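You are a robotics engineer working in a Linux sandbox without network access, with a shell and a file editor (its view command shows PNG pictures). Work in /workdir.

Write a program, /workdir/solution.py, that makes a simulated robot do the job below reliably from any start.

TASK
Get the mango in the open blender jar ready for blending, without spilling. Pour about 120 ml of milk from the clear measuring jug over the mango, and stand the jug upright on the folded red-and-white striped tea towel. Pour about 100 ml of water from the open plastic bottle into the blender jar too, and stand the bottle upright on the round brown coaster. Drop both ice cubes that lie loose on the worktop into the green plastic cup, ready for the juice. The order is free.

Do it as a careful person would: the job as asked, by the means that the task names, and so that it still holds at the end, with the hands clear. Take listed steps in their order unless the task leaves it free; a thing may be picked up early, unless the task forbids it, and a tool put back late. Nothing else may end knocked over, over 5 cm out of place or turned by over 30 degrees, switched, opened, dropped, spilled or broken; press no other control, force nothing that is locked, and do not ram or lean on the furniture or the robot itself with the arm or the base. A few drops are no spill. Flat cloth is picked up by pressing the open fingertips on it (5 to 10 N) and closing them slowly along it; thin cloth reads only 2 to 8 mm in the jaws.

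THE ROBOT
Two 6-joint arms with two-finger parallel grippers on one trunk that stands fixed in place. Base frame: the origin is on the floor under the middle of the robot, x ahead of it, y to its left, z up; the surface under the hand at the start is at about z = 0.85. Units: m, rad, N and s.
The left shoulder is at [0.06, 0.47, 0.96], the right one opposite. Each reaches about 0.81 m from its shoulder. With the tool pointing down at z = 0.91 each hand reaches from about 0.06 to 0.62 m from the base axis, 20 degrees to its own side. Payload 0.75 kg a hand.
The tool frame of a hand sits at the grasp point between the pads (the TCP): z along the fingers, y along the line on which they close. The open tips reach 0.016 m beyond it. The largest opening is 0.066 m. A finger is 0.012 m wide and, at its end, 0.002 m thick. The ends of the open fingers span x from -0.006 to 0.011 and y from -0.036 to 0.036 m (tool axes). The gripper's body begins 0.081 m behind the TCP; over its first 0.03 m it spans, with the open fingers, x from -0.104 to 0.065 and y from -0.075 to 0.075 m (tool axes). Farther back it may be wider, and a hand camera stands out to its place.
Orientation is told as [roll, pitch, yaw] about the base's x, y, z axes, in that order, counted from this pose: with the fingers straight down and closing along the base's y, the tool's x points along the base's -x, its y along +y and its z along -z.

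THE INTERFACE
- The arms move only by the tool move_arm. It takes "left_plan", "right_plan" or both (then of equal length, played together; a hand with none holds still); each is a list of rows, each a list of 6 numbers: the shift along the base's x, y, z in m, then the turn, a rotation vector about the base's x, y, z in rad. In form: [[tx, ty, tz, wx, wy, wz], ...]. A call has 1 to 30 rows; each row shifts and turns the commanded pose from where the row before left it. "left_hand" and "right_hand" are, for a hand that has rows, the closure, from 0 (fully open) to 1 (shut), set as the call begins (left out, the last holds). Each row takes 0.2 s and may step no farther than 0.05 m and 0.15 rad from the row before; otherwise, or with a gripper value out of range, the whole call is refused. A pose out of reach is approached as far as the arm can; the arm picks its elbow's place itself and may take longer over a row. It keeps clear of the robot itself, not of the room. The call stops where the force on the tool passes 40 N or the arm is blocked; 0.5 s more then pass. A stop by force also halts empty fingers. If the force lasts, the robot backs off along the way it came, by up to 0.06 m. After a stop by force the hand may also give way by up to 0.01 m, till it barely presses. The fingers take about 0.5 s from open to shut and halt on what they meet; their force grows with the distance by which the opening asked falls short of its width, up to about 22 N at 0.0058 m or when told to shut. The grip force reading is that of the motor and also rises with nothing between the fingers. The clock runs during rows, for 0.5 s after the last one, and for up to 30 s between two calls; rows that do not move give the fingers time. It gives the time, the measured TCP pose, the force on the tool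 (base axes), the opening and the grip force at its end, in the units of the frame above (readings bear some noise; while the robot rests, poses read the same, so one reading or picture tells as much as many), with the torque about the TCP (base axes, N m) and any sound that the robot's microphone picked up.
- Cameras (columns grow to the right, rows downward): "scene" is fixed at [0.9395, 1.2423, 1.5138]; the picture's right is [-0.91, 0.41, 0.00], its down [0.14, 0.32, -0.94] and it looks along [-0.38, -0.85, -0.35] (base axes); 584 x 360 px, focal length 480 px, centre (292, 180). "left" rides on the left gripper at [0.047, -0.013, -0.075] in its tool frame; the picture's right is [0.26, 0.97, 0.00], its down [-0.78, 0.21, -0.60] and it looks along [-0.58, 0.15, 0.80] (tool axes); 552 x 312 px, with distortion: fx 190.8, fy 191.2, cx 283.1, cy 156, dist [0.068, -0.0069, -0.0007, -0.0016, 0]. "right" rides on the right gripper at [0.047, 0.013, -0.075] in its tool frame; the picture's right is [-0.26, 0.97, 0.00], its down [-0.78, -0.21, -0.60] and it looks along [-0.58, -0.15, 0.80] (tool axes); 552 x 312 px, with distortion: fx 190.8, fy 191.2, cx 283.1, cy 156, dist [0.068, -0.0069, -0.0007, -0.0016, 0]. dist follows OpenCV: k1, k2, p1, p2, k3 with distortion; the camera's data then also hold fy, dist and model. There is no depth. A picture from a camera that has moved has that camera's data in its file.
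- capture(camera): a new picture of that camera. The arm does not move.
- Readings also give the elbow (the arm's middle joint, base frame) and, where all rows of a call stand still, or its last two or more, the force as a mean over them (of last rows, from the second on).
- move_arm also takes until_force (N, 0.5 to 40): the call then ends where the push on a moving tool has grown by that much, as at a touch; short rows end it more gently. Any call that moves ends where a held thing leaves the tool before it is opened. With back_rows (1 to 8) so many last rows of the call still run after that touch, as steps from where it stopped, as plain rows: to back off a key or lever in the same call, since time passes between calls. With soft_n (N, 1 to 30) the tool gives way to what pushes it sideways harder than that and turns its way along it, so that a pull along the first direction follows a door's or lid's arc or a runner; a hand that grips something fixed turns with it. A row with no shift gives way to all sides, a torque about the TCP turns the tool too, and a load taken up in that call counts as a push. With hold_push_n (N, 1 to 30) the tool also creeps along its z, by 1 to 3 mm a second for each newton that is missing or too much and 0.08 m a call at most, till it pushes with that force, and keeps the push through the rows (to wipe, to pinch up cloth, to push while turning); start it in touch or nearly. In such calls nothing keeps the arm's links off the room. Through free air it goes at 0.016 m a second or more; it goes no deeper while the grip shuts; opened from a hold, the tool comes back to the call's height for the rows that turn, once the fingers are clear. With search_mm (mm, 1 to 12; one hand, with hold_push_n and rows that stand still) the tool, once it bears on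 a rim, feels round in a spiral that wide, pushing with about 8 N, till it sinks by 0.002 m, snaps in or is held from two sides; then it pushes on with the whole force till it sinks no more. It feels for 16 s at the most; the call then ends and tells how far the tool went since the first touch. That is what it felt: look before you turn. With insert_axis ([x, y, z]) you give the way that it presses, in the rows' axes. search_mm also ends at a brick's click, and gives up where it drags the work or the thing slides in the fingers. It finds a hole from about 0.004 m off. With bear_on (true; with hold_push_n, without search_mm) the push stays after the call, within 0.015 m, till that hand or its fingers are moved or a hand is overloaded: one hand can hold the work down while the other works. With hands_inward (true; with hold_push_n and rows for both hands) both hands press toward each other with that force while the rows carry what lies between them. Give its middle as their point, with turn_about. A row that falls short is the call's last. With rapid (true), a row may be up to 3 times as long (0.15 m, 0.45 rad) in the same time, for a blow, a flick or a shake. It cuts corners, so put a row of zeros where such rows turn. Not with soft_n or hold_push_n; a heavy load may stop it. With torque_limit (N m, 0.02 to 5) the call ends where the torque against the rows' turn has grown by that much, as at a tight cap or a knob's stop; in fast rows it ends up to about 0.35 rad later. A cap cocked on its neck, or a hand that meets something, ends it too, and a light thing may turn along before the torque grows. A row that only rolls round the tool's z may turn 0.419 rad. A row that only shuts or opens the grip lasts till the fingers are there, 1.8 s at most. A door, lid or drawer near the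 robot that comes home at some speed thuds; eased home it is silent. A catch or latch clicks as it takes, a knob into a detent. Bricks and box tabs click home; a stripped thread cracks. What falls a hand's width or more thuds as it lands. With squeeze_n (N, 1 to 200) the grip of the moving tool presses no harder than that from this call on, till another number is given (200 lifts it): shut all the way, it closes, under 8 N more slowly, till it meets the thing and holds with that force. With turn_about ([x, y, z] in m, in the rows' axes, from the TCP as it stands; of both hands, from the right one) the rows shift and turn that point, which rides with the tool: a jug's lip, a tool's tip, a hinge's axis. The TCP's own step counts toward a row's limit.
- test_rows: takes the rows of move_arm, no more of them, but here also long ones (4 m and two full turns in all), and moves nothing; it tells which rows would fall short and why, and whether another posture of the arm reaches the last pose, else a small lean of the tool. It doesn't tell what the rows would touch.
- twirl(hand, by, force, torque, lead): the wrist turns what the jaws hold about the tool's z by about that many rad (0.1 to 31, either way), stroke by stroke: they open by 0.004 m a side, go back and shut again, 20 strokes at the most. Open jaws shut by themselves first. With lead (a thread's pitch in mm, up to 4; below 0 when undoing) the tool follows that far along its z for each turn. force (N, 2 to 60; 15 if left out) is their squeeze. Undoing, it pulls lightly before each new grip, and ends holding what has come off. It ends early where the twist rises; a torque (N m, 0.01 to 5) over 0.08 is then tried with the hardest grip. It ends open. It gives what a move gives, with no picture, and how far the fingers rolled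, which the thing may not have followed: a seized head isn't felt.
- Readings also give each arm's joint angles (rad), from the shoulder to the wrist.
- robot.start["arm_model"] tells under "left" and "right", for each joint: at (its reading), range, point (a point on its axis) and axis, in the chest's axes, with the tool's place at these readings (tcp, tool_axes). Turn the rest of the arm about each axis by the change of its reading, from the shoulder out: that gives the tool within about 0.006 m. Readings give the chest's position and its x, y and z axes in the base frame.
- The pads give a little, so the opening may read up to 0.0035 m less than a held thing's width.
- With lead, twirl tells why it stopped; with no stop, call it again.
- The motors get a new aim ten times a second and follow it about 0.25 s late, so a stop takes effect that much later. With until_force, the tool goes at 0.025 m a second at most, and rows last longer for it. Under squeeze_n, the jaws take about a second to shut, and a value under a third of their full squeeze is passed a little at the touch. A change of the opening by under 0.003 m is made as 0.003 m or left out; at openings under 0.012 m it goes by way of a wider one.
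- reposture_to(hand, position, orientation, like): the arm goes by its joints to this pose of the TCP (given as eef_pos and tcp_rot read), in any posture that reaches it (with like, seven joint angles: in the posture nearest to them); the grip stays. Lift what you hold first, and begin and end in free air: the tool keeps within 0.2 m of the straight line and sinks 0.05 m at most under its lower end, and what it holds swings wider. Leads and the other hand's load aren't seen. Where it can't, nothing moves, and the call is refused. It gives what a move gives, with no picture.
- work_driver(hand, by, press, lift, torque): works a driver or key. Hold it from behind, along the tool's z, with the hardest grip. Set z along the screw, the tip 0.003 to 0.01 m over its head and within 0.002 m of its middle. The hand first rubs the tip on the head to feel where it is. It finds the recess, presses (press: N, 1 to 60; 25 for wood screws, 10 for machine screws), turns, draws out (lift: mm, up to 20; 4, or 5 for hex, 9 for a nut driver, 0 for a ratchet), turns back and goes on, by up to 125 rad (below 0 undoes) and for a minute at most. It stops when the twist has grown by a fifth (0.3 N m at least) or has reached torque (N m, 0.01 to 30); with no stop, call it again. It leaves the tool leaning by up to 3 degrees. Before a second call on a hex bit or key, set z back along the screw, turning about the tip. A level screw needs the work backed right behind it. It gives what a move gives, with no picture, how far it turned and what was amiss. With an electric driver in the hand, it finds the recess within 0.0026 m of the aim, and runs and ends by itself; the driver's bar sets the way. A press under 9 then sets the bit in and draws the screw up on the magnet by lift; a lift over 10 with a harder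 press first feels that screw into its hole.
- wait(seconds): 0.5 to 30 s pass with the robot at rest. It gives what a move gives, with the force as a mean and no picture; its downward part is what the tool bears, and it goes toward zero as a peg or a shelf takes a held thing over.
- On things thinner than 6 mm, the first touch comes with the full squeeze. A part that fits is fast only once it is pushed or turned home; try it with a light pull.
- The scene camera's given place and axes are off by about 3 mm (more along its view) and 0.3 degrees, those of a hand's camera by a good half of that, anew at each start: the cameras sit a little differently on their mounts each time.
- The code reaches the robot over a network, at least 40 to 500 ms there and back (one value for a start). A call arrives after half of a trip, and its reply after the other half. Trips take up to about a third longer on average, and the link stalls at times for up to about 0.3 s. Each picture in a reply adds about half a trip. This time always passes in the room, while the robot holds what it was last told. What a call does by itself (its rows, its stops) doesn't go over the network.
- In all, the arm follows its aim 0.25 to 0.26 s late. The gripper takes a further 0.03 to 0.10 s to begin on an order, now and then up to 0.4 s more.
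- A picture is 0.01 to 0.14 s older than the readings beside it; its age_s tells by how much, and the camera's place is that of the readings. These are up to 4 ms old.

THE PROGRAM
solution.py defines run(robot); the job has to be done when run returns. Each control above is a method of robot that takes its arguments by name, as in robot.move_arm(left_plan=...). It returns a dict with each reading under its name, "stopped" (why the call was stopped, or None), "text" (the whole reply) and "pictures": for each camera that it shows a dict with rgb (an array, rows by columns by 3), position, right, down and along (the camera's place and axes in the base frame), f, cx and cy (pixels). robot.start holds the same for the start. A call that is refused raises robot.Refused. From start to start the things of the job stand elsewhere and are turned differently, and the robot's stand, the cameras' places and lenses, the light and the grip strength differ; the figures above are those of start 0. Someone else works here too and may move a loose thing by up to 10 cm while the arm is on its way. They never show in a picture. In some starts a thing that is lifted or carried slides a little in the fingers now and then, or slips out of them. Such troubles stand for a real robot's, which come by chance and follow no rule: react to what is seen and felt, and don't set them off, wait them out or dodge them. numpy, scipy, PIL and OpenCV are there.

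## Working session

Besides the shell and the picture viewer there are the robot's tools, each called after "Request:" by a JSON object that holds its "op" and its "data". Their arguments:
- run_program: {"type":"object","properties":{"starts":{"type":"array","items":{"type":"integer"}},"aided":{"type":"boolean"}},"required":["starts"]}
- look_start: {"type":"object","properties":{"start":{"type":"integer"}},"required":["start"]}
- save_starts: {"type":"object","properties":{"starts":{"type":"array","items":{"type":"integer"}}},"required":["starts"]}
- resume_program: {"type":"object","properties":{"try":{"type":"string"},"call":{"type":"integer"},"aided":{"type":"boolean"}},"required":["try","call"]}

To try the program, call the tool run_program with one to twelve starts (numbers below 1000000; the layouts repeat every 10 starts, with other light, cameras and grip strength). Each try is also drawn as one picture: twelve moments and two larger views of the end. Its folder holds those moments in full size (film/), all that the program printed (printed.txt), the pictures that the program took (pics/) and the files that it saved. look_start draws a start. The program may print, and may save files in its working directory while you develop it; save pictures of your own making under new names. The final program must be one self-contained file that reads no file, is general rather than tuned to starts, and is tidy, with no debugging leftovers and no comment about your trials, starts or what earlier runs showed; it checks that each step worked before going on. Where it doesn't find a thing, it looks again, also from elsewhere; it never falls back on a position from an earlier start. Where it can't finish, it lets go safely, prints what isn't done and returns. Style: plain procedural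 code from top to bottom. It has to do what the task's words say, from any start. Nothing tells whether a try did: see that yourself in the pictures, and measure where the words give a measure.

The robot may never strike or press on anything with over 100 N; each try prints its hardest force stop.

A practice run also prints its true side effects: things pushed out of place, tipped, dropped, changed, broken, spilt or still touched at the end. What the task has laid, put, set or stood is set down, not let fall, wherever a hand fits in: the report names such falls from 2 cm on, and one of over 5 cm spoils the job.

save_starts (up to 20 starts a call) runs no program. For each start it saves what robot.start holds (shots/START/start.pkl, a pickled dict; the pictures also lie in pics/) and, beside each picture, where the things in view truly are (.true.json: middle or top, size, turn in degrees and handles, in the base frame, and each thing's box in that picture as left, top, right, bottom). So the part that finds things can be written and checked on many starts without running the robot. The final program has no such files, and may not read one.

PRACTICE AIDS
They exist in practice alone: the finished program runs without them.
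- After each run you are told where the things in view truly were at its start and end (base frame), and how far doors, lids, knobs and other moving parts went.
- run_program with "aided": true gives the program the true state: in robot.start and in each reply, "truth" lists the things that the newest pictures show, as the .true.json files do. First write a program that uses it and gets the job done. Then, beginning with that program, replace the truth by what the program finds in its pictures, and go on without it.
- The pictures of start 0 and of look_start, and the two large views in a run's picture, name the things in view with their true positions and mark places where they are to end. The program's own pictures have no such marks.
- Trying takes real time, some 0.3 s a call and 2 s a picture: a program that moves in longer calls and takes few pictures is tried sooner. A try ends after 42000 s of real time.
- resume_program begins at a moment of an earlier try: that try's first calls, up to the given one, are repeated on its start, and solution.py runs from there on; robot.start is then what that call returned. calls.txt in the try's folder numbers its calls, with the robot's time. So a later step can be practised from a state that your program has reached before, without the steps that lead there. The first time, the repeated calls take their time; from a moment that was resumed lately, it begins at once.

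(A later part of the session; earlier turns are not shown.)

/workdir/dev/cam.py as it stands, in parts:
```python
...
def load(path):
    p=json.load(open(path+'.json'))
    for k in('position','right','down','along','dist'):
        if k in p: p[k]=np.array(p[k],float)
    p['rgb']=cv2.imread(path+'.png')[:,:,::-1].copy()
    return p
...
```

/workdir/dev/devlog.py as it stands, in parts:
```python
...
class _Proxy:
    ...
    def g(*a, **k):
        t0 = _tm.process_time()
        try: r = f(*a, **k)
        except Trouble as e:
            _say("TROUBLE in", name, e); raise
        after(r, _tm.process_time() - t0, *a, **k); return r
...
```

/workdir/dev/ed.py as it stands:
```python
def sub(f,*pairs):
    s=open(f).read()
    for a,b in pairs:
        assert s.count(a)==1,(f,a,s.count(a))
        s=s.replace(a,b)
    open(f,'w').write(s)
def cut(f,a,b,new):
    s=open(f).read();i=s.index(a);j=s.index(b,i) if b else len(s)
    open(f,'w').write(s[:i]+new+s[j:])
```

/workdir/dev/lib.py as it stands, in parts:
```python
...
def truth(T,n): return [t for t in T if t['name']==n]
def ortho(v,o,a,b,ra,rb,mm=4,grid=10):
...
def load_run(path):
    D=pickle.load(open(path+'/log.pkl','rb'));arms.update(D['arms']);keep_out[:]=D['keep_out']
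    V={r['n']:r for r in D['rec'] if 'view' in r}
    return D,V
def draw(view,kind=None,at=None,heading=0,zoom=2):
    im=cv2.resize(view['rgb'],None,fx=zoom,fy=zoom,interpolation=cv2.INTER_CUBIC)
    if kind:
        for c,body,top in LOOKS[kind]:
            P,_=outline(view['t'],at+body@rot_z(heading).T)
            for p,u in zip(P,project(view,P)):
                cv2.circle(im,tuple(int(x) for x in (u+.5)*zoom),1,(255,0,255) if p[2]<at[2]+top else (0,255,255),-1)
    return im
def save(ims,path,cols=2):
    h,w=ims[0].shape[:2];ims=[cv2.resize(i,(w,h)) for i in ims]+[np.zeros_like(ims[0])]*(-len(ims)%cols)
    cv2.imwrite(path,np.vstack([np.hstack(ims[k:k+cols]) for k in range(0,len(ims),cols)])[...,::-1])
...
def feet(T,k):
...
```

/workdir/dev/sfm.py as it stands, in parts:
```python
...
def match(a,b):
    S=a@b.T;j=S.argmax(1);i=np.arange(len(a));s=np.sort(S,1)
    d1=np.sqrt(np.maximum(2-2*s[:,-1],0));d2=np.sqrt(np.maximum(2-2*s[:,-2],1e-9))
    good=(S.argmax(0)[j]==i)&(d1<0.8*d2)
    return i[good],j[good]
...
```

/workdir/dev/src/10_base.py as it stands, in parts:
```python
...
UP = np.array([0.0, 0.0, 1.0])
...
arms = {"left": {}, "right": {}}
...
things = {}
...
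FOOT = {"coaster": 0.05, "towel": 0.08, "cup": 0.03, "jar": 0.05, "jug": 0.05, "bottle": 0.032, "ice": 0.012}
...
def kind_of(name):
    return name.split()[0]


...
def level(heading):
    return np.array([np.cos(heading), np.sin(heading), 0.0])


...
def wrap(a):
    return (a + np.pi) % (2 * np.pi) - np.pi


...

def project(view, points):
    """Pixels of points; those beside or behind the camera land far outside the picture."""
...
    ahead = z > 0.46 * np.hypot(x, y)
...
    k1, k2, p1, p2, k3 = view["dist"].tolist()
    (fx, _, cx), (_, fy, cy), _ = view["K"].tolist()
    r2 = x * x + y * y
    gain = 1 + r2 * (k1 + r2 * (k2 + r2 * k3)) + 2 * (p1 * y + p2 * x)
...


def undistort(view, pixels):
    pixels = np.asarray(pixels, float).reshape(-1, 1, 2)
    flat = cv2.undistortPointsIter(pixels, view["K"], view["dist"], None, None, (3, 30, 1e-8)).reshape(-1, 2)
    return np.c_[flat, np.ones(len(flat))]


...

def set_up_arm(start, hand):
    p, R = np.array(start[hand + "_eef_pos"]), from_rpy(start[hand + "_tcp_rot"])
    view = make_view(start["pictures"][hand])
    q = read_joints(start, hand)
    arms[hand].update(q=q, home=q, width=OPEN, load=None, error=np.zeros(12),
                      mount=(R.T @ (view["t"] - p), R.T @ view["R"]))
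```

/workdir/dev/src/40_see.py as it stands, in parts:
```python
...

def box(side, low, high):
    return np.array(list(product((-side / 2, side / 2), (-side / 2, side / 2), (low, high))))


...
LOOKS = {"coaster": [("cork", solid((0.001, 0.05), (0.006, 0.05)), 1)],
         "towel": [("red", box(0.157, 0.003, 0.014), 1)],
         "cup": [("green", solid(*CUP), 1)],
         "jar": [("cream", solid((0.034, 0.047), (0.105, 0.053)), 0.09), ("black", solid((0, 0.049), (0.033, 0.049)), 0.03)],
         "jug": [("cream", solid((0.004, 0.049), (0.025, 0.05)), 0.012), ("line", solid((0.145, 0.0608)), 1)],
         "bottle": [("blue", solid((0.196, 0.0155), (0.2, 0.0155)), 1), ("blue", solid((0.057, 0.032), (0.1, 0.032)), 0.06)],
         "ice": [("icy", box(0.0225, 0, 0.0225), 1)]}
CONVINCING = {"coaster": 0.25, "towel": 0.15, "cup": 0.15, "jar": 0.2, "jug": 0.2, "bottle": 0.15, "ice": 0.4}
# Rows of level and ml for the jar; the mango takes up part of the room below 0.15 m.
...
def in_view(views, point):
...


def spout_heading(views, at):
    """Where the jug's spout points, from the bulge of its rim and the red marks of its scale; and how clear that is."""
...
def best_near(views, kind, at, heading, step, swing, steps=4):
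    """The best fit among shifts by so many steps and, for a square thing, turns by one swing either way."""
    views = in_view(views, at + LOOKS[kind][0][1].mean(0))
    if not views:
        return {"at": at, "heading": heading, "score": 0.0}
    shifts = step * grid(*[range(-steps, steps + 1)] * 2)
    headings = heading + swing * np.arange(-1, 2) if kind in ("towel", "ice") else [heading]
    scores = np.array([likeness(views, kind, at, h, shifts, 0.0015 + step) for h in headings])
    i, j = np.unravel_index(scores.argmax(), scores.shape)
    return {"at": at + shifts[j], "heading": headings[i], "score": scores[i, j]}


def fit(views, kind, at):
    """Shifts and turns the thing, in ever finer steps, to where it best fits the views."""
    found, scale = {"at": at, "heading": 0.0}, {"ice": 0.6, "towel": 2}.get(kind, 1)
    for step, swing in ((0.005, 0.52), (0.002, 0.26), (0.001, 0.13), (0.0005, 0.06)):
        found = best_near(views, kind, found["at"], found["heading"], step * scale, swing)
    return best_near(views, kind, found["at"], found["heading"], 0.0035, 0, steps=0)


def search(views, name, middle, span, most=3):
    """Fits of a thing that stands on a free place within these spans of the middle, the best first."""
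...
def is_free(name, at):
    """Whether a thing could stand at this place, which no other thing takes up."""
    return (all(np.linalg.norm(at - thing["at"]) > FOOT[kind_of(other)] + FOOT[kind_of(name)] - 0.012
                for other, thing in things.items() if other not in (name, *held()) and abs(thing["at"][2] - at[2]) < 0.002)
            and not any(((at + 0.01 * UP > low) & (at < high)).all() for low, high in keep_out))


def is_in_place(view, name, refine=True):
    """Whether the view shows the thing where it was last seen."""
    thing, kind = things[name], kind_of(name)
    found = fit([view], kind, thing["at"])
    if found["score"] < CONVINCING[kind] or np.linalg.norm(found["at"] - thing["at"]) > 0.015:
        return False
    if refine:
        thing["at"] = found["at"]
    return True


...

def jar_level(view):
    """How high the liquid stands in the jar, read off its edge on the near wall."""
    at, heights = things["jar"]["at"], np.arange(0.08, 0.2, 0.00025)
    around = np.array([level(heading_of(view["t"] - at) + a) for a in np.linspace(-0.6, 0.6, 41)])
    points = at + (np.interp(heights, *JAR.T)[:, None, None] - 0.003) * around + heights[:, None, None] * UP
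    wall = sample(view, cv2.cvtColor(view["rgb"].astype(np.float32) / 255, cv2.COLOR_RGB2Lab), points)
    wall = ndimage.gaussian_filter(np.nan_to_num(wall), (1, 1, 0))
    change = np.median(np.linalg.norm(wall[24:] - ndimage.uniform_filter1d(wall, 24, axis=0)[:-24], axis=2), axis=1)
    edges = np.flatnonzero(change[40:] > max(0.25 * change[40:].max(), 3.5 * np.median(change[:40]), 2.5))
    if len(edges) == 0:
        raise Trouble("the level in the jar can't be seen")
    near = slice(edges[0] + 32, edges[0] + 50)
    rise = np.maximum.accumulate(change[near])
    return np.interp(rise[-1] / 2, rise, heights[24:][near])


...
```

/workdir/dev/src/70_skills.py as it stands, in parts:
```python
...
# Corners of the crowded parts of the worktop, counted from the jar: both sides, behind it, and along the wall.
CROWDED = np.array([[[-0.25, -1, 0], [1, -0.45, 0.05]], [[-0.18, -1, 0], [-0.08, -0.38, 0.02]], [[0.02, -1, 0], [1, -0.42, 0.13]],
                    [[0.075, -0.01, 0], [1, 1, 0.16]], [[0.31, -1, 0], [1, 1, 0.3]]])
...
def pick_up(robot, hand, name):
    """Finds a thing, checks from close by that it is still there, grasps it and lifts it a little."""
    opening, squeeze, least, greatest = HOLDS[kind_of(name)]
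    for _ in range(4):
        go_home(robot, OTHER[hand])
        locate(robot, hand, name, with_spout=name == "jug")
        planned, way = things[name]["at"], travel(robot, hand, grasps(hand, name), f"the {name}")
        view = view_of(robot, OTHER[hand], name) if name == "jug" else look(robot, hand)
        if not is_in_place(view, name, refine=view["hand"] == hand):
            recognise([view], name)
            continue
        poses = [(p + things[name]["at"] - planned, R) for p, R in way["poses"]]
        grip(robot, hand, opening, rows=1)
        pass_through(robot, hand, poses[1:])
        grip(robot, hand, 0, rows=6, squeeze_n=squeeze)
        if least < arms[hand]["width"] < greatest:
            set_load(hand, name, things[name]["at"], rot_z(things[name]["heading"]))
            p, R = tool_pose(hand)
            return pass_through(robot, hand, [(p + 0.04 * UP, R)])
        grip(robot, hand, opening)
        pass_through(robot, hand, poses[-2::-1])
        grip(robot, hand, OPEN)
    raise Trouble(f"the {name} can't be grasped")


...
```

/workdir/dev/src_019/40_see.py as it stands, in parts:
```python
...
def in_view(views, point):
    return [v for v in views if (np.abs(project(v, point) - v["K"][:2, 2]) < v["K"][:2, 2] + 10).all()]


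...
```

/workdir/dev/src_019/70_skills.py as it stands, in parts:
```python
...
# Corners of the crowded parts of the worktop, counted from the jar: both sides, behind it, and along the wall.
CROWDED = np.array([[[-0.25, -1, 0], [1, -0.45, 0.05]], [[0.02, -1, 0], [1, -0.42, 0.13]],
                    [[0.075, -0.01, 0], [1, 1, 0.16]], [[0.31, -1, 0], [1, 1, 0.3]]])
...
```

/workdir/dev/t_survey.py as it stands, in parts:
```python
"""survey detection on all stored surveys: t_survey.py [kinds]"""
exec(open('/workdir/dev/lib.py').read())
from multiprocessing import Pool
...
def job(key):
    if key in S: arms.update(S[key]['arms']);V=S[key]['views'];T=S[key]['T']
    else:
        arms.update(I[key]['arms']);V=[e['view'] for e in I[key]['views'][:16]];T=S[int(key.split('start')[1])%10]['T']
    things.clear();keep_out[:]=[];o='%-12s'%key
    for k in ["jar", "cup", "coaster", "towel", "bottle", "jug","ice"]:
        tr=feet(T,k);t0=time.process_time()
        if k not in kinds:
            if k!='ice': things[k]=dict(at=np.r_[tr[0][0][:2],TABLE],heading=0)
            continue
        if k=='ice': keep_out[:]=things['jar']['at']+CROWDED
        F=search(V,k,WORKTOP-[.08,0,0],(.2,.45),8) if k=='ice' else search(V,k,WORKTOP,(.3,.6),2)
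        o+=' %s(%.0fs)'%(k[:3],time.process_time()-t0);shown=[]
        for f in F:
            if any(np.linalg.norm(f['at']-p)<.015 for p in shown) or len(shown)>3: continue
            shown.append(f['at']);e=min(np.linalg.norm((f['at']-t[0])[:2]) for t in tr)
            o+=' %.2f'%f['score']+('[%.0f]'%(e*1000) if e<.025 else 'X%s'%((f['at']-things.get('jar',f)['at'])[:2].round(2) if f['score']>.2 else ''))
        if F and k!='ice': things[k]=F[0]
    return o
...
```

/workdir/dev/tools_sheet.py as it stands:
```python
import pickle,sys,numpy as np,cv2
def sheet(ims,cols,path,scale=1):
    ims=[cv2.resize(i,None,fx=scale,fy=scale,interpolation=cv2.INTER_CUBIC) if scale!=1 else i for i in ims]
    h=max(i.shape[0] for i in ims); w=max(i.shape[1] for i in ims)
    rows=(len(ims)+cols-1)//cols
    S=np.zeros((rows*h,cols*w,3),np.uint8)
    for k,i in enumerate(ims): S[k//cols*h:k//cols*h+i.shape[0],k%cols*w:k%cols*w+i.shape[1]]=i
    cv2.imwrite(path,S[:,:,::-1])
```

```bash
cd /workdir && export OMP_NUM_THREADS=1 OPENBLAS_NUM_THREADS=1
cat > /tmp/e1.py <<'EOF'
import sys;sys.path.insert(0,'/workdir/dev')
from ed import *
cut('/workdir/dev/src/10_base.py','def project(','def undistort(','''def project(view, points):
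    """Pixels of points; those beside or behind the camera land far outside the picture."""
    x, y, z = np.tensordot(np.float32(view["R"].T), np.float32(points - view["t"]), (1, -1))
    ahead = z > 0.46 * np.hypot(x, y)
    x, y = np.array([x, y]) / np.where(ahead, z, 1)
    k1, k2, p1, p2, k3 = view["dist"].tolist()
    (fx, _, cx), (_, fy, cy), _ = view["K"].tolist()
    r2 = x * x + y * y
    gain = 1 + r2 * (k1 + r2 * (k2 + r2 * k3)) + 2 * (p1 * y + p2 * x)
    return np.where(ahead[..., None], np.stack([fx * (x * gain + p2 * r2) + cx, fy * (y * gain + p1 * r2) + cy], -1), -1000)


''')
f='/workdir/dev/src/40_see.py'
sub(f,('''    return [v for v in views if (np.abs(project(v, point) - v["K"][:2, 2]) < v["K"][:2, 2] + 10).all()]''',
'''    """The seven nearest of the views that show this point."""
    showing = [v for v in views if (np.abs(project(v, point) - v["K"][:2, 2]) < v["K"][:2, 2] + 10).all()]
    return sorted(showing, key=lambda v: np.linalg.norm(v["t"] - point))[:7]'''),
('((at > low - 0.04) & (at < high)).all()','((at + 0.01 * UP > low) & (at < high)).all()'))
sub('/workdir/dev/src/70_skills.py',('[[[-0.25, -1, 0], [1, -0.45, 0.05]], [[0.02','[[[-0.25, -1, 0], [1, -0.45, 0.05]], [[-0.18, -1, 0], [-0.08, -0.38, 0.02]], [[0.02'))
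s=open('/workdir/dev/t_survey.py').read().replace("else 'X')","else 'X%s'%((f['at']-things.get('jar',f)['at'])[:2].round(2) if f['score']>.2 else ''))")
open('/workdir/dev/t_survey.py','w').write(s)
EOF
python3 /tmp/e1.py; grep -n "at_height" dev/src/*.py; time python3 dev/t_survey.py
```

```text
dev/src/10_base.py:192:def at_height(view, pixels, z):
0            jar(2s) 0.52[1] cup(1s) 0.62[3] coa(1s) 0.93[3] tow(3s) 0.57[4] bot(1s) 0.40[4] 0.08X jug(1s) 0.46[5] ice(10s) 0.90[5] 0.62[5] 0.11X 0.09X
1            jar(2s) 0.58[2] 0.11X cup(1s) 0.72[4] coa(1s) 0.99[6] tow(3s) 0.47[5] bot(1s) 0.52[7] jug(1s) 0.54[1] 0.10X ice(10s) 0.91[7] 0.30[5] 0.12X 0.09X
2            jar(2s) 0.55[7] 0.12X cup(1s) 0.56[5] coa(1s) 0.99[6] tow(2s) 0.61[7] bot(1s) 0.39[6] jug(1s) 0.49[4] ice(9s) 0.91[4] 0.41[7] 0.21X[-0.22 -0.21] 0.13X
3            jar(2s) 0.57[7] 0.15X cup(1s) 0.79[6] coa(1s) 0.97[5] 0.08X tow(2s) 0.57[7] bot(1s) 0.46[5] jug(1s) 0.49[6] 0.12X ice(9s) 0.79[7] 0.64[8] 0.19X 0.11X
4            jar(2s) 0.51[3] cup(1s) 0.61[2] coa(1s) 0.97[2] 0.12X tow(2s) 0.53[4] bot(1s) 0.44[1] 0.14X jug(1s) 0.49[2] 0.18X ice(9s) 0.95[1] 0.45[1] 0.11X 0.08X
5            jar(2s) 0.62[3] 0.20X cup(1s) 0.65[0] coa(1s) 0.98[2] tow(2s) 0.67[2] bot(1s) 0.52[2] jug(1s) 0.64[1] ice(9s) 0.94[3] 0.62[1] 0.12X 0.12X
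6            jar(2s) 0.40[10] cup(1s) 0.53[6] coa(1s) 0.62[6] tow(2s) 0.45[9] bot(1s) 0.41[5] 0.16X jug(1s) 0.42[5] 0.22X[0.16 0.36] ice(9s) 0.81[7] 0.74[6] 0.11X 0.11X
7            jar(2s) 0.49[7] cup(1s) 0.55[3] coa(1s) 0.91[5] tow(2s) 0.59[9] bot(1s) 0.50[4] jug(1s) 0.47[5] 0.19X ice(9s) 0.93[5] 0.92[5] 0.11X 0.10X
8            jar(1s) 0.52[10] 0.23X[0. 0.] cup(1s) 0.59[7] coa(1s) 0.93[9] 0.11X tow(2s) 0.47[8] bot(1s) 0.37[8] 0.10X jug(1s) 0.57[7] ice(9s) 1.02[7] 0.90[8] 0.24X[-0.26  0.46] 0.20X
9            jar(1s) 0.51[9] 0.13X cup(1s) 0.65[7] coa(1s) 0.90[12] tow(2s) 0.46[11] bot(1s) 0.36[12] 0.11X jug(1s) 0.42[6] ice(9s) 1.00[10] 0.76[13] 0.17X 0.14X
018_start2   jar(1s) 0.56[7] 0.13X cup(1s) 0.57[5] coa(1s) 0.99[7] tow(2s) 0.60[6] bot(1s) 0.37[7] jug(1s) 0.50[4] ice(9s) 0.94[4] 0.44[6] 0.23X[-0.22 -0.21] 0.10X
018_start7   jar(1s) 0.54[7] cup(1s) 0.57[3] coa(1s) 0.85[4] 0.08X tow(2s) 0.60[7] bot(1s) 0.52[4] jug(1s) 0.47[4] 0.20X ice(9s) 0.96[5] 0.94[6] 0.12X 0.12X
019_start10  jar(1s) 0.52[2] cup(1s) 0.56[3] coa(1s) 0.90[5] tow(2s) 0.57[5] bot(1s) 0.43[3] 0.05X jug(1s) 0.38[4] ice(9s) 0.87[5] 0.54[2] 0.16X 0.09X
019_start11  jar(1s) 0.58[4] 0.12X cup(1s) 0.70[4] coa(1s) 0.93[8] tow(2s) 0.48[17] bot(1s) 0.47[8] jug(1s) 0.61[2] 0.11X ice(9s) 0.89[7] 0.35[6] 0.13X 0.11X
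019_start12  jar(1s) 0.50[9] 0.12X cup(1s) 0.59[6] coa(1s) 0.99[7] tow(2s) 0.49[7] bot(1s) 0.39[6] jug(1s) 0.40[4] ice(9s) 0.82[7] 0.46[5] 0.22X[-0.22 -0.21] 0.12X
019_start13  jar(1s) 0.63[8] 0.18X cup(1s) 0.66[6] coa(1s) 0.85[6] 0.07X tow(2s) 0.57[6] bot(1s) 0.47[6] jug(1s) 0.42[6] 0.15X ice(9s) 0.75[4] 0.59[6] 0.14X 0.12X
019_start14  jar(1s) 0.50[3] cup(1s) 0.59[2] coa(1s) 0.94[2] 0.13X tow(2s) 0.48[4] bot(1s) 0.40[1] 0.12X jug(1s) 0.45[3] ice(9s) 0.86[3] 0.37[1] 0.17X 0.09X
019_start15  jar(1s) 0.55[3] 0.16X cup(1s) 0.66[2] coa(1s) 0.93[4] tow(2s) 0.54[4] bot(1s) 0.41[3] jug(1s) 0.53[2] 0.18X ice(9s) 0.87[3] 0.66[2] 0.12X 0.09X
019_start16  jar(1s) 0.54[6] cup(1s) 0.58[5] coa(1s) 0.71[6] tow(2s) 0.49[6] bot(1s) 0.48[6] 0.16X jug(1s) 0.50[4] 0.20X[0.16 0.37] ice(9s) 0.91[8] 0.87[6] 0.14X 0.14X
019_start18  jar(1s) 0.47[10] 0.26X[0. 0.] cup(1s) 0.63[7] coa(1s) 0.91[10] 0.11X tow(2s) 0.45[10] bot(1s) 0.42[8] 0.12X jug(1s) 0.57[7] ice(9s) 1.00[7] 0.93[8] 0.15X 0.13X
019_start19  jar(1s) 0.52[10] 0.12X cup(1s) 0.59[7] coa(1s) 0.87[12] tow(2s) 0.41[10] bot(1s) 0.39[11] 0.14X jug(1s) 0.40[7] ice(9s) 0.99[11] 0.84[10] 0.17X 0.12X
real	3m8.605s
user	5m56.629s
sys	0m2.740s
```

```bash
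cd /workdir && export OMP_NUM_THREADS=1 OPENBLAS_NUM_THREADS=1 && cat > /tmp/e1.py <<'EOF'
import sys;sys.path.insert(0,'/workdir/dev')
from ed import *
cut('/workdir/dev/src/10_base.py','def at_height(','def set_up_arm(','')
sub('/workdir/dev/src/40_see.py',('"ice": 0.4}','"ice": 0.28}'))
open('/workdir/dev/lib.py','a').write('''
def at_height(view, pixels, z):
    rays = undistort(view, pixels) @ view["R"].T
    return view["t"] + rays * ((z - view["t"][2]) / np.minimum(rays[:, 2], -1e-3))[:, None]
''')
EOF
python3 /tmp/e1.py; cat > dev/t_close.py <<'EOF'
"""replays the logged close-up checks: t_close.py runglob [kinds]"""
exec(open('/workdir/dev/lib.py').read())
import re,copy
from multiprocessing import Pool
kinds=sys.argv[2:] or list(LOOKS)
def job(path):
    D,V=load_run(path);out=[];rng=np.random.default_rng(0)
    for l in open(path+'/log.txt'):
        m=re.match(r'\s*(\d+)\s+\S+ (in place\?|recognise) (ice cube \d|\w+) (True|False|\d)',l)
        if not m or int(m[1]) not in V: continue
        n,name=int(m[1]),m[3];k=kind_of(name);r=V[n];v=dict(r['view'])
        if k not in kinds or name not in r['things']: continue
        things.clear();things.update(copy.deepcopy(r['things']))
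        for h in arms: arms[h]['load']=r['load'][h]
        T=[t for t in feet(r['reply'].get('truth'),k) if np.linalg.norm((t[0]-things[name]['at'])[:2])<.03]
        if not T: continue
        at0=things[name]['at'];f=fit([v],k,at0);e=(f['at']-T[0][0])[:2]*1000;d=(f['at']-at0)[:2]*1000
        wrong=0
        for a in rng.uniform(0,6.28,6):
            things[name]['at']=at0+rng.uniform(.025,.1)*level(a)
            if is_free(name,things[name]['at']): wrong+=is_in_place(v,name)
        things[name]['at']=at0+.07*level(a);F=search([v],name,things[name]['at'],(.14,.14))
        good=bool(F) and np.linalg.norm(F[0]['at']-f['at'])<.006
        false=max([g['score'] for g in F if np.linalg.norm(g['at']-f['at'])>.03],default=0)
        out.append((k,m[2][:2],f['score'],e,d,wrong,good,false,path[-2:],n))
    return out
if __name__=='__main__':
    with Pool(2) as p: R=sum(p.map(job,[q[:-8] for q in sorted(glob.glob('/workdir/runs/'+sys.argv[1]+'/log.pkl'))],1),[])
    for k in kinds:
        for t in('re','in'):
            X=sorted([r for r in R if r[:2]==(k,t)],key=lambda r:r[2])
            if X: print(k,t,len(X),'low',*['%.2f(%s:%d)'%(r[2],r[8],r[9]) for r in X[:4]],'med %.2f'%X[len(X)//2][2],'| shift',*['%.0f(%s:%d)'%(np.linalg.norm(r[4]),r[8],r[9]) for r in sorted(X,key=lambda r:-np.linalg.norm(r[4]))[:3]],
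              '| wrongly in place',[(r[8],r[9]) for r in X if r[5]],'| search missed',[(r[8],r[9],round(float(r[7]),2)) for r in X if not r[6]],'max false %.2f'%max(r[7] for r in X))
EOF
time python3 dev/t_close.py '01[89]_start[17]*'
```

```text
coaster in 10 low 0.77(14:97) 0.80(10:103) 0.87(t7:104) 0.87(15:97) med 0.97 | shift 10(13:106) 7(10:103) 6(15:97) | wrongly in place [] | search missed [] max false 0.00
towel re 9 low 0.43(11:185) 0.44(13:260) 0.44(13:248) 0.45(13:235) med 0.45 | shift 28(13:199) 23(13:235) 23(13:211) | wrongly in place [('13', 199)] | search missed [] max false 0.00
towel in 18 low 0.31(18:229) 0.41(16:191) 0.43(11:183) 0.44(13:246) med 0.49 | shift 27(18:229) 25(13:197) 22(t7:200) | wrongly in place [] | search missed [('18', 229, 0.39), ('12', 204, 0.0)] max false 0.39
cup re 14 low 0.19(15:287) 0.20(15:426) 0.20(15:352) 0.20(15:407) med 0.21 | shift 24(15:287) 22(15:305) 21(15:426) | wrongly in place [('15', 352), ('15', 407), ('15', 334), ('15', 296), ('15', 397)] | search missed [('15', 287, 0.45), ('15', 426, 0.44), ('15', 352, 0.45), ('15', 407, 0.45), ('15', 325, 0.45), ('15', 362, 0.46), ('15', 343, 0.46), ('15', 305, 0.45), ('15', 334, 0.45), ('15', 435, 0.46), ('15', 296, 0.51), ('15', 397, 0.44), ('15', 388, 0.5), ('15', 417, 0.45)] max false 0.51
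cup in 33 low 0.08(15:301) 0.08(15:384) 0.10(15:413) 0.11(15:358) med 0.29 | shift 29(15:283) 26(15:384) 20(15:292) | wrongly in place [('15', 384), ('15', 413), ('15', 348), ('15', 339), ('15', 422), ('t7', 250), ('12', 280), ('14', 273), ('15', 283)] | search missed [('15', 301, 0.32), ('15', 384, 0.0), ('15', 413, 0.27), ('15', 358, 0.29), ('15', 292, 0.0), ('15', 321, 0.32), ('15', 348, 0.0), ('15', 431, 0.0), ('15', 393, 0.0), ('15', 330, 0.0), ('15', 339, 0.32), ('15', 403, 0.0), ('15', 422, 0.32), ('15', 283, 0.0)] max false 0.32
jar re 1 low 0.72(t7:53) med 0.72 | shift 4(t7:53) | wrongly in place [] | search missed [] max false 0.00
jar in 39 low 0.20(t7:51) 0.26(t7:59) 0.56(15:53) 0.57(12:57) med 0.70 | shift 35(t7:51) 9(t7:154) 7(16:146) | wrongly in place [('t7', 51), ('t7', 59)] | search missed [('t7', 51, 0.22)] max false 0.26
jug re 23 low 0.42(13:136) 0.47(15:216) 0.52(13:298) 0.53(16:207) med 0.63 | shift 14(16:207) 12(10:218) 10(15:216) | wrongly in place [] | search missed [] max false 0.22
jug in 10 low 0.31(14:132) 0.32(15:132) 0.33(t7:137) 0.39(10:139) med 0.49 | shift 10(15:132) 8(t7:137) 7(19:139) | wrongly in place [] | search missed [] max false 0.18
bottle re 20 low 0.33(12:133) 0.36(14:36) 0.43(18:158) 0.43(12:36) med 0.52 | shift 9(13:130) 9(14:122) 8(18:158) | wrongly in place [('10', 129)] | search missed [] max false 0.46
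bottle in 10 low 0.52(19:38) 0.59(12:38) 0.59(10:38) 0.60(14:38) med 0.66 | shift 5(19:38) 5(11:38) 5(13:38) | wrongly in place [('19', 38)] | search missed [] max false 0.31
ice re 25 low 0.58(12:267) 0.69(14:261) 0.72(12:269) 0.79(11:227) med 1.00 | shift 4(t7:259) 3(11:227) 3(16:236) | wrongly in place [('18', 290)] | search missed [('11', 227, 0.82)] max false 0.82
ice in 21 low 0.47(19:251) 0.53(14:263) 0.58(12:267) 0.61(12:271) med 0.87 | shift 5(13:304) 5(t7:261) 3(t7:240) | wrongly in place [] | search missed [('13', 332, 0.08)] max false 0.46
real	0m21.358s
user	0m38.894s
sys	0m1.054s
```

```bash
cd /workdir && export OMP_NUM_THREADS=1 OPENBLAS_NUM_THREADS=1 && cat > /tmp/v1.py <<'EOF'
exec(open('/workdir/dev/lib.py').read())
ims=[]
for a in sys.argv[1:]:
    run,n,name=a.split(':');D,V=load_run(glob.glob('/workdir/runs/'+run)[0]);r=V[int(n)];v=r['view'];name=name.replace('_',' ');k=kind_of(name)
    f=fit([v],k,r['things'][name]['at']);im=draw(v,k,f['at'],f['heading'],1.5)
    T=feet(r['reply'].get('truth'),k);e=min([(f['at']-t[0])[:2]*1000 for t in T],key=np.linalg.norm,default=np.zeros(2))
    cv2.putText(im,'%s %.2f err %s prior %s'%(a,f['score'],e.round(),((r['things'][name]['at']-f['at'])[:2]*1000).round()),(5,18),0,.6,(255,255,0),2);ims.append(im)
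save(ims,'/tmp/o1.png')
EOF
python3 /tmp/v1.py 019_start13:197:towel 019_start13:199:towel 019_start18:229:towel 018_start7:200:towel 019_start12:280:cup 019_start14:273:cup
```

```text
(no output)
```

View /tmp/o1.png

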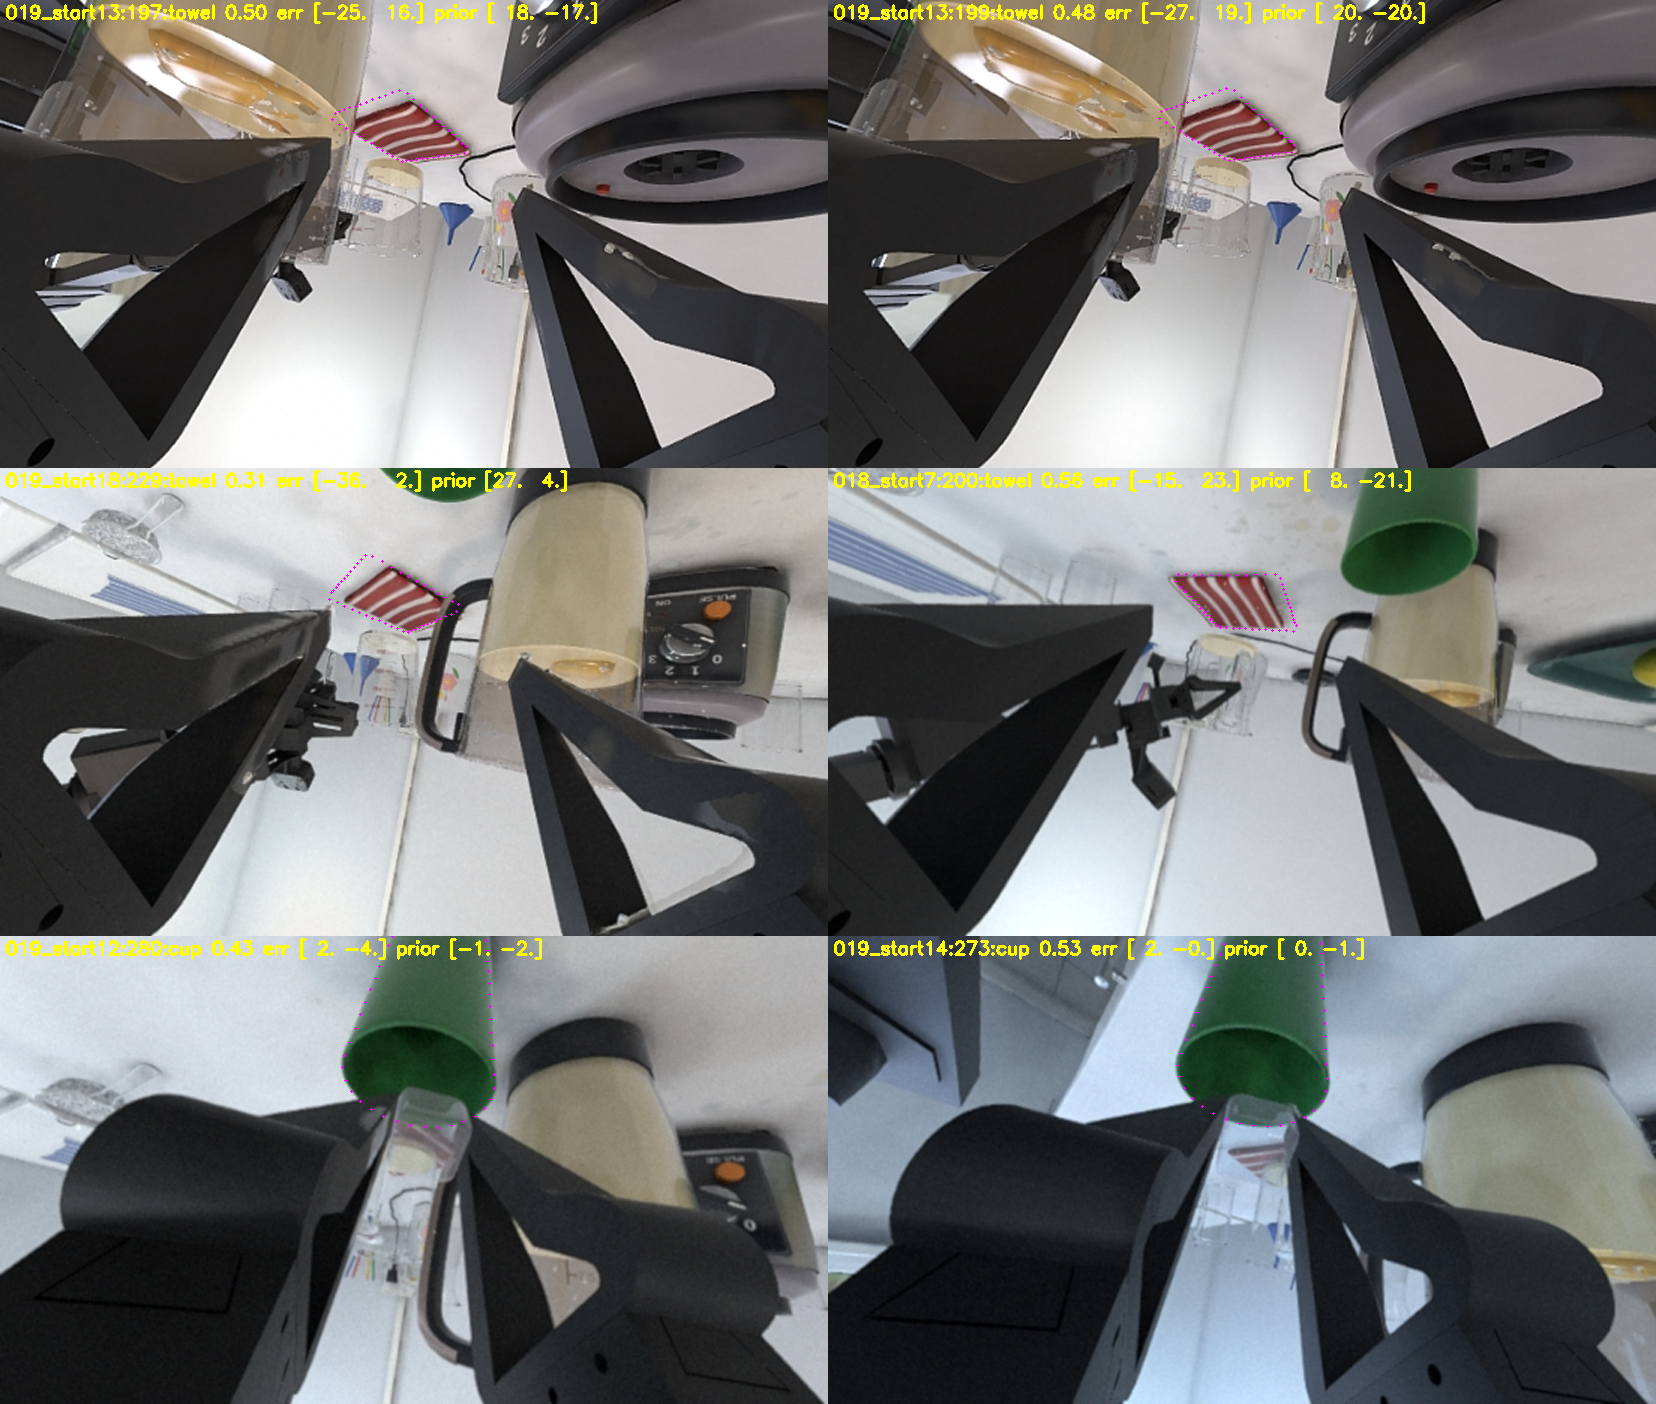

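```bash
cd /workdir && export OMP_NUM_THREADS=1 OPENBLAS_NUM_THREADS=1 && cat > /tmp/v2.py <<'EOF'
exec(open('/workdir/dev/lib.py').read())
S=pickle.load(open('/workdir/dev/surveys.pkl','rb'));ims=[]
for s in S:
    t=truth(S[s]['T'],'folded tea towel')[0];print(s,{k:t[k] for k in t if k in('size','yaw','centre','foot_top_z')},[truth(S[s]['T'],n)[0]['size'] for n in('coaster','plastic cup','ice cube')])
    c=np.array(t['centre']);v=min(in_view(S[s]['views'],c),key=lambda v:np.linalg.norm(v['t']-c)+np.linalg.norm(project(v,c)-[283,100])/1500)
    a=np.radians(t['yaw']);ims.append(ortho(v,np.r_[c[:2],.864],level(a),level(a+np.pi/2),(-100,100),(-100,100),mm=1.5,grid=20))
save(ims,'/tmp/o1.png',5)
EOF
python3 /tmp/v2.py
```

```text
0 {'centre': [0.611, -0.185, 0.858], 'size': [0.158, 0.164, 0.017], 'yaw': 92.0, 'foot_top_z': [0.849, 0.867]} [[0.1, 0.1, 0.006], [0.074, 0.072, 0.1], [0.023, 0.023, 0.022]]
1 {'centre': [0.629, -0.236, 0.858], 'size': [0.158, 0.164, 0.017], 'yaw': -174.0, 'foot_top_z': [0.849, 0.867]} [[0.1, 0.1, 0.006], [0.074, 0.072, 0.1], [0.023, 0.023, 0.022]]
2 {'centre': [0.563, -0.227, 0.858], 'size': [0.158, 0.164, 0.017], 'yaw': 100.0, 'foot_top_z': [0.849, 0.867]} [[0.1, 0.1, 0.006], [0.074, 0.072, 0.1], [0.023, 0.023, 0.022]]
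3 {'centre': [0.636, -0.227, 0.858], 'size': [0.158, 0.164, 0.017], 'yaw': -28.0, 'foot_top_z': [0.849, 0.867]} [[0.1, 0.1, 0.006], [0.074, 0.072, 0.1], [0.023, 0.023, 0.022]]
4 {'centre': [0.583, -0.259, 0.858], 'size': [0.158, 0.164, 0.017], 'yaw': 158.0, 'foot_top_z': [0.849, 0.867]} [[0.1, 0.1, 0.006], [0.074, 0.072, 0.1], [0.023, 0.023, 0.022]]
5 {'centre': [0.637, -0.223, 0.858], 'size': [0.158, 0.164, 0.017], 'yaw': 90.0, 'foot_top_z': [0.849, 0.867]} [[0.1, 0.1, 0.006], [0.074, 0.072, 0.1], [0.023, 0.023, 0.022]]
6 {'centre': [0.689, -0.245, 0.858], 'size': [0.158, 0.164, 0.017], 'yaw': 175.0, 'foot_top_z': [0.849, 0.867]} [[0.1, 0.1, 0.006], [0.074, 0.072, 0.1], [0.023, 0.023, 0.022]]
7 {'centre': [0.661, -0.212, 0.858], 'size': [0.158, 0.164, 0.017], 'yaw': 98.0, 'foot_top_z': [0.849, 0.867]} [[0.1, 0.1, 0.006], [0.074, 0.072, 0.1], [0.023, 0.023, 0.022]]
8 {'centre': [0.613, -0.318, 0.858], 'size': [0.158, 0.164, 0.017], 'yaw': -159.0, 'foot_top_z': [0.849, 0.867]} [[0.1, 0.1, 0.006], [0.074, 0.072, 0.1], [0.023, 0.023, 0.022]]
9 {'centre': [0.567, -0.239, 0.858], 'size': [0.158, 0.164, 0.017], 'yaw': -94.0, 'foot_top_z': [0.849, 0.867]} [[0.1, 0.1, 0.006], [0.074, 0.072, 0.1], [0.023, 0.023, 0.022]]
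```

View /tmp/o1.png

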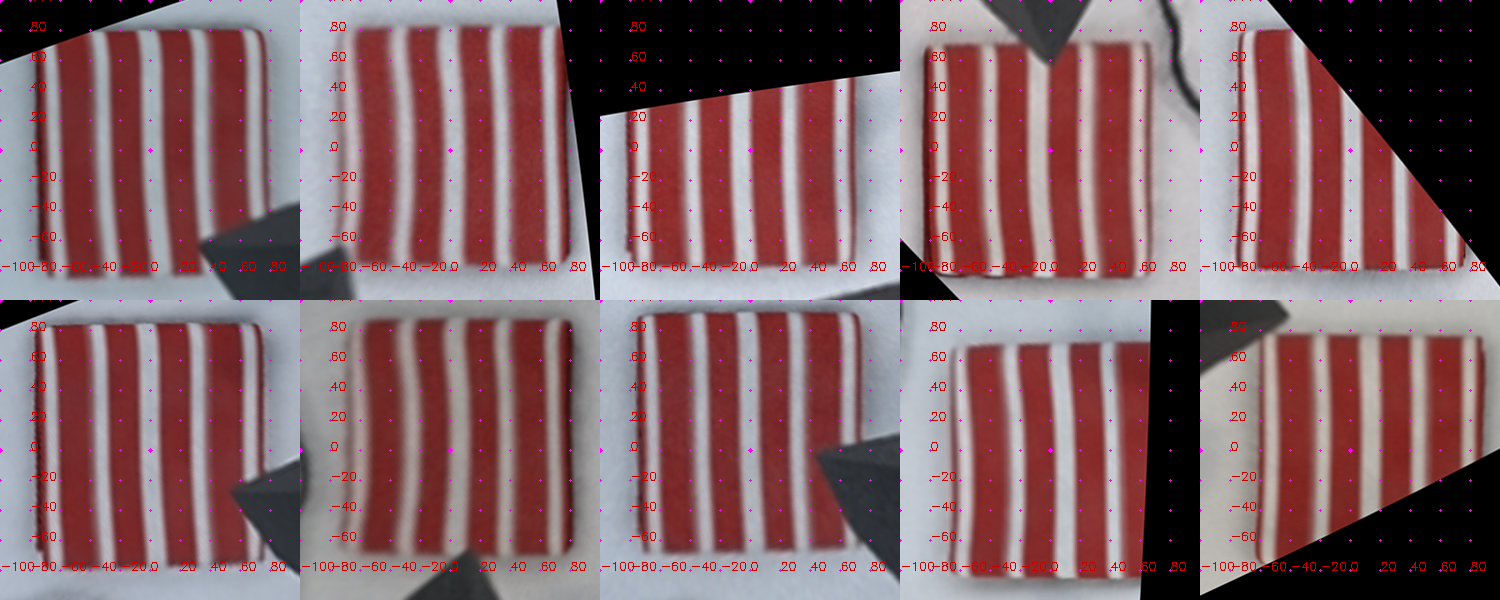

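```bash
cd /workdir && export OMP_NUM_THREADS=1 OPENBLAS_NUM_THREADS=1 && cat > /tmp/e1.py <<'EOF'
import sys;sys.path.insert(0,'/workdir/dev')
from ed import *
f='/workdir/dev/src/40_see.py'
sub(f,('''def box(side, low, high):
    return np.array(list(product((-side / 2, side / 2), (-side / 2, side / 2), (low, high))))''','''def box(length, width, low, high):
    return np.array(list(product((-length / 2, length / 2), (-width / 2, width / 2), (low, high))))'''),
('box(0.157, 0.003, 0.014)','box(0.136, 0.158, 0.004, 0.014)'),('box(0.0225, 0, 0.0225)','box(0.0225, 0.0225, 0, 0.0225)'),
('''    """The best fit among shifts by so many steps and, for a square thing, turns by one swing either way."""''','''    """The best fit among shifts by so many steps and, for a thing with corners, turns by some swings."""'''),
('''headings = heading + swing * np.arange(-1, 2) if kind in ("towel", "ice") else [heading]''','''headings = heading + swing * np.array({"towel": range(-2, 4), "ice": range(-1, 2)}.get(kind, [0]))'''))
cut(f,'def is_in_place(','def jar_level(','''def sighting(views, name):
    """The best convincing fit of a thing that may have been moved, or None. Its last place counts for more."""
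    at, kind = things[name]["at"], kind_of(name)
    fits = [f for f in [fit(views, kind, at)] + search(views, name, at, (0.14, 0.14)) if f["score"] > CONVINCING[kind]]
    for found in fits:
        found["moved"] = np.linalg.norm(found["at"] - at) > max(0.015, 0.25 * FOOT[kind])
    return max(fits, key=lambda f: f["score"] * (1 if f["moved"] else 1.3), default=None)


def is_in_place(view, name, refine=True):
    """Whether the view shows the thing where it was last seen; if it shows it elsewhere, that is noted."""
    found = sighting([view], name)
    if found and (refine or found["moved"]):
        things[name]["at"] = found["at"]
    return bool(found) and not found["moved"]


def recognise(views, name, with_spout=False):
    """Notes where the views show a thing, and tells whether that is sure."""
    thing, found = things[name], sighting(views, name)
    if not found:
        return False
    sure = len(views) > 1 or not found["moved"]
    if with_spout:
        found["heading"], clearness = spout_heading(views, found["at"])
        sure = sure and clearness > 0.3 and (len(views) > 1 or abs(wrap(found["heading"] - thing["heading"])) < 0.1)
    elif name in ("jar", "jug"):
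        found["heading"] = thing["heading"]
    thing.update(found)
    return sure


''')
sub('/workdir/dev/src/70_skills.py',('''            recognise([view], name)
            continue''','''            continue'''))
EOF
python3 /tmp/e1.py; time python3 dev/t_close.py '01[89]_start[17]*' towel cup bottle ice; python3 dev/t_survey.py towel | tr '\n' ' ' | sed 's/  */ /g'
```

```text
towel re 9 low 0.66(13:248) 0.67(13:235) 0.67(13:260) 0.68(13:223) med 0.71 | shift 18(13:199) 15(13:235) 15(11:185) | wrongly in place [('13', 248), ('11', 185)] | search missed [] max false 0.00
towel in 18 low 0.56(18:229) 0.62(16:191) 0.65(13:270) 0.66(13:221) med 0.70 | shift 16(13:197) 16(11:183) 14(11:195) | wrongly in place [] | search missed [] max false 0.00
cup re 14 low 0.19(15:287) 0.20(15:426) 0.20(15:352) 0.20(15:407) med 0.21 | shift 24(15:287) 22(15:305) 21(15:426) | wrongly in place [('15', 407), ('15', 343), ('15', 435)] | search missed [('15', 287, 0.45), ('15', 426, 0.44), ('15', 352, 0.45), ('15', 407, 0.44), ('15', 325, 0.45), ('15', 362, 0.45), ('15', 343, 0.46), ('15', 305, 0.45), ('15', 334, 0.45), ('15', 435, 0.46), ('15', 296, 0.49), ('15', 397, 0.46), ('15', 388, 0.5), ('15', 417, 0.46)] max false 0.50
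cup in 33 low 0.08(15:301) 0.08(15:384) 0.10(15:413) 0.11(15:358) med 0.29 | shift 29(15:283) 26(15:384) 20(15:292) | wrongly in place [('15', 301), ('15', 358), ('15', 321), ('15', 393), ('15', 403), ('15', 422), ('15', 283)] | search missed [('15', 301, 0.0), ('15', 384, 0.26), ('15', 413, 0.27), ('15', 358, 0.35), ('15', 292, 0.0), ('15', 321, 0.09), ('15', 348, 0.34), ('15', 431, 0.34), ('15', 393, 0.35), ('15', 330, 0.32), ('15', 339, 0.0), ('15', 403, 0.0), ('15', 422, 0.34)] max false 0.42
bottle re 20 low 0.33(12:133) 0.36(14:36) 0.43(18:158) 0.43(12:36) med 0.52 | shift 9(13:130) 9(14:122) 8(18:158) | wrongly in place [] | search missed [] max false 0.46
bottle in 10 low 0.52(19:38) 0.59(12:38) 0.59(10:38) 0.60(14:38) med 0.66 | shift 5(19:38) 5(11:38) 5(13:38) | wrongly in place [] | search missed [] max false 0.31
ice re 25 low 0.58(12:267) 0.69(14:261) 0.72(12:269) 0.79(11:227) med 1.00 | shift 4(t7:259) 3(11:227) 3(16:236) | wrongly in place [] | search missed [('11', 227, 0.83)] max false 0.85
ice in 21 low 0.47(19:251) 0.53(14:263) 0.58(12:267) 0.61(12:271) med 0.87 | shift 5(13:304) 5(t7:261) 3(t7:240) | wrongly in place [] | search missed [] max false 0.53
0 tow(5s) 0.53[11] 1 tow(5s) 0.68[7] 2 tow(5s) 0.58[3] 3 tow(6s) 0.67[16] 4 tow(5s) 0.63[7] 5 tow(6s) 0.56[9] 6 tow(5s) 0.69[13] 7 tow(6s) 0.55[14] 8 tow(6s) 0.67[17] 9 tow(6s) 0.52[20] 018_start2 tow(6s) 0.51[2] 018_start7 tow(6s) 0.53[13] 019_start10 tow(6s) 0.49[13] 019_start11 tow(6s) 0.68[7] 019_start12 tow(6s) 0.53[4] 019_start13 tow(6s) 0.63[16] 019_start14 tow(5s) 0.62[8] 019_start15 tow(6s) 0.52[7] 019_start16 tow(6s) 0.73[13] 019_start18 tow(6s) 0.67[18] 019_start19 tow(5s) 0.45[6] 
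real	1m18.971s
user	2m32.325s
sys	0m0.781s
```

```bash
cd /workdir && export OMP_NUM_THREADS=1 OPENBLAS_NUM_THREADS=1 && sed -i 's/box(0.136, 0.158, 0.004, 0.014)/box(0.146, 0.158, 0.004, 0.014)/' dev/src/40_see.py && python3 dev/t_close.py '01[89]_start[17]*' towel; python3 dev/t_survey.py towel | tr '\n' ' ' | sed 's/  */ /g; s/tow([0-9]s) //g'
```

```text
towel re 9 low 0.51(11:185) 0.51(13:260) 0.51(13:248) 0.53(13:235) med 0.53 | shift 14(13:199) 12(13:235) 11(13:260) | wrongly in place [] | search missed [('11', 185, 0.0)] max false 0.00
towel in 18 low 0.41(18:229) 0.52(13:246) 0.56(13:258) 0.56(16:191) med 0.59 | shift 21(11:183) 12(13:197) 12(16:191) | wrongly in place [('11', 183)] | search missed [] max false 0.00
0 0.53[8] 1 0.56[4] 2 0.54[2] 3 0.63[13] 4 0.62[3] 5 0.55[5] 6 0.48[17] 7 0.49[12] 8 0.52[13] 9 0.47[13] 018_start2 0.49[3] 018_start7 0.51[11] 019_start10 0.54[8] 019_start11 0.55[4] 019_start12 0.46[3] 019_start13 0.60[11] 019_start14 0.49[4] 019_start15 0.47[8] 019_start16 0.56[8] 019_start18 0.51[14] 019_start19 0.43[13] 
```

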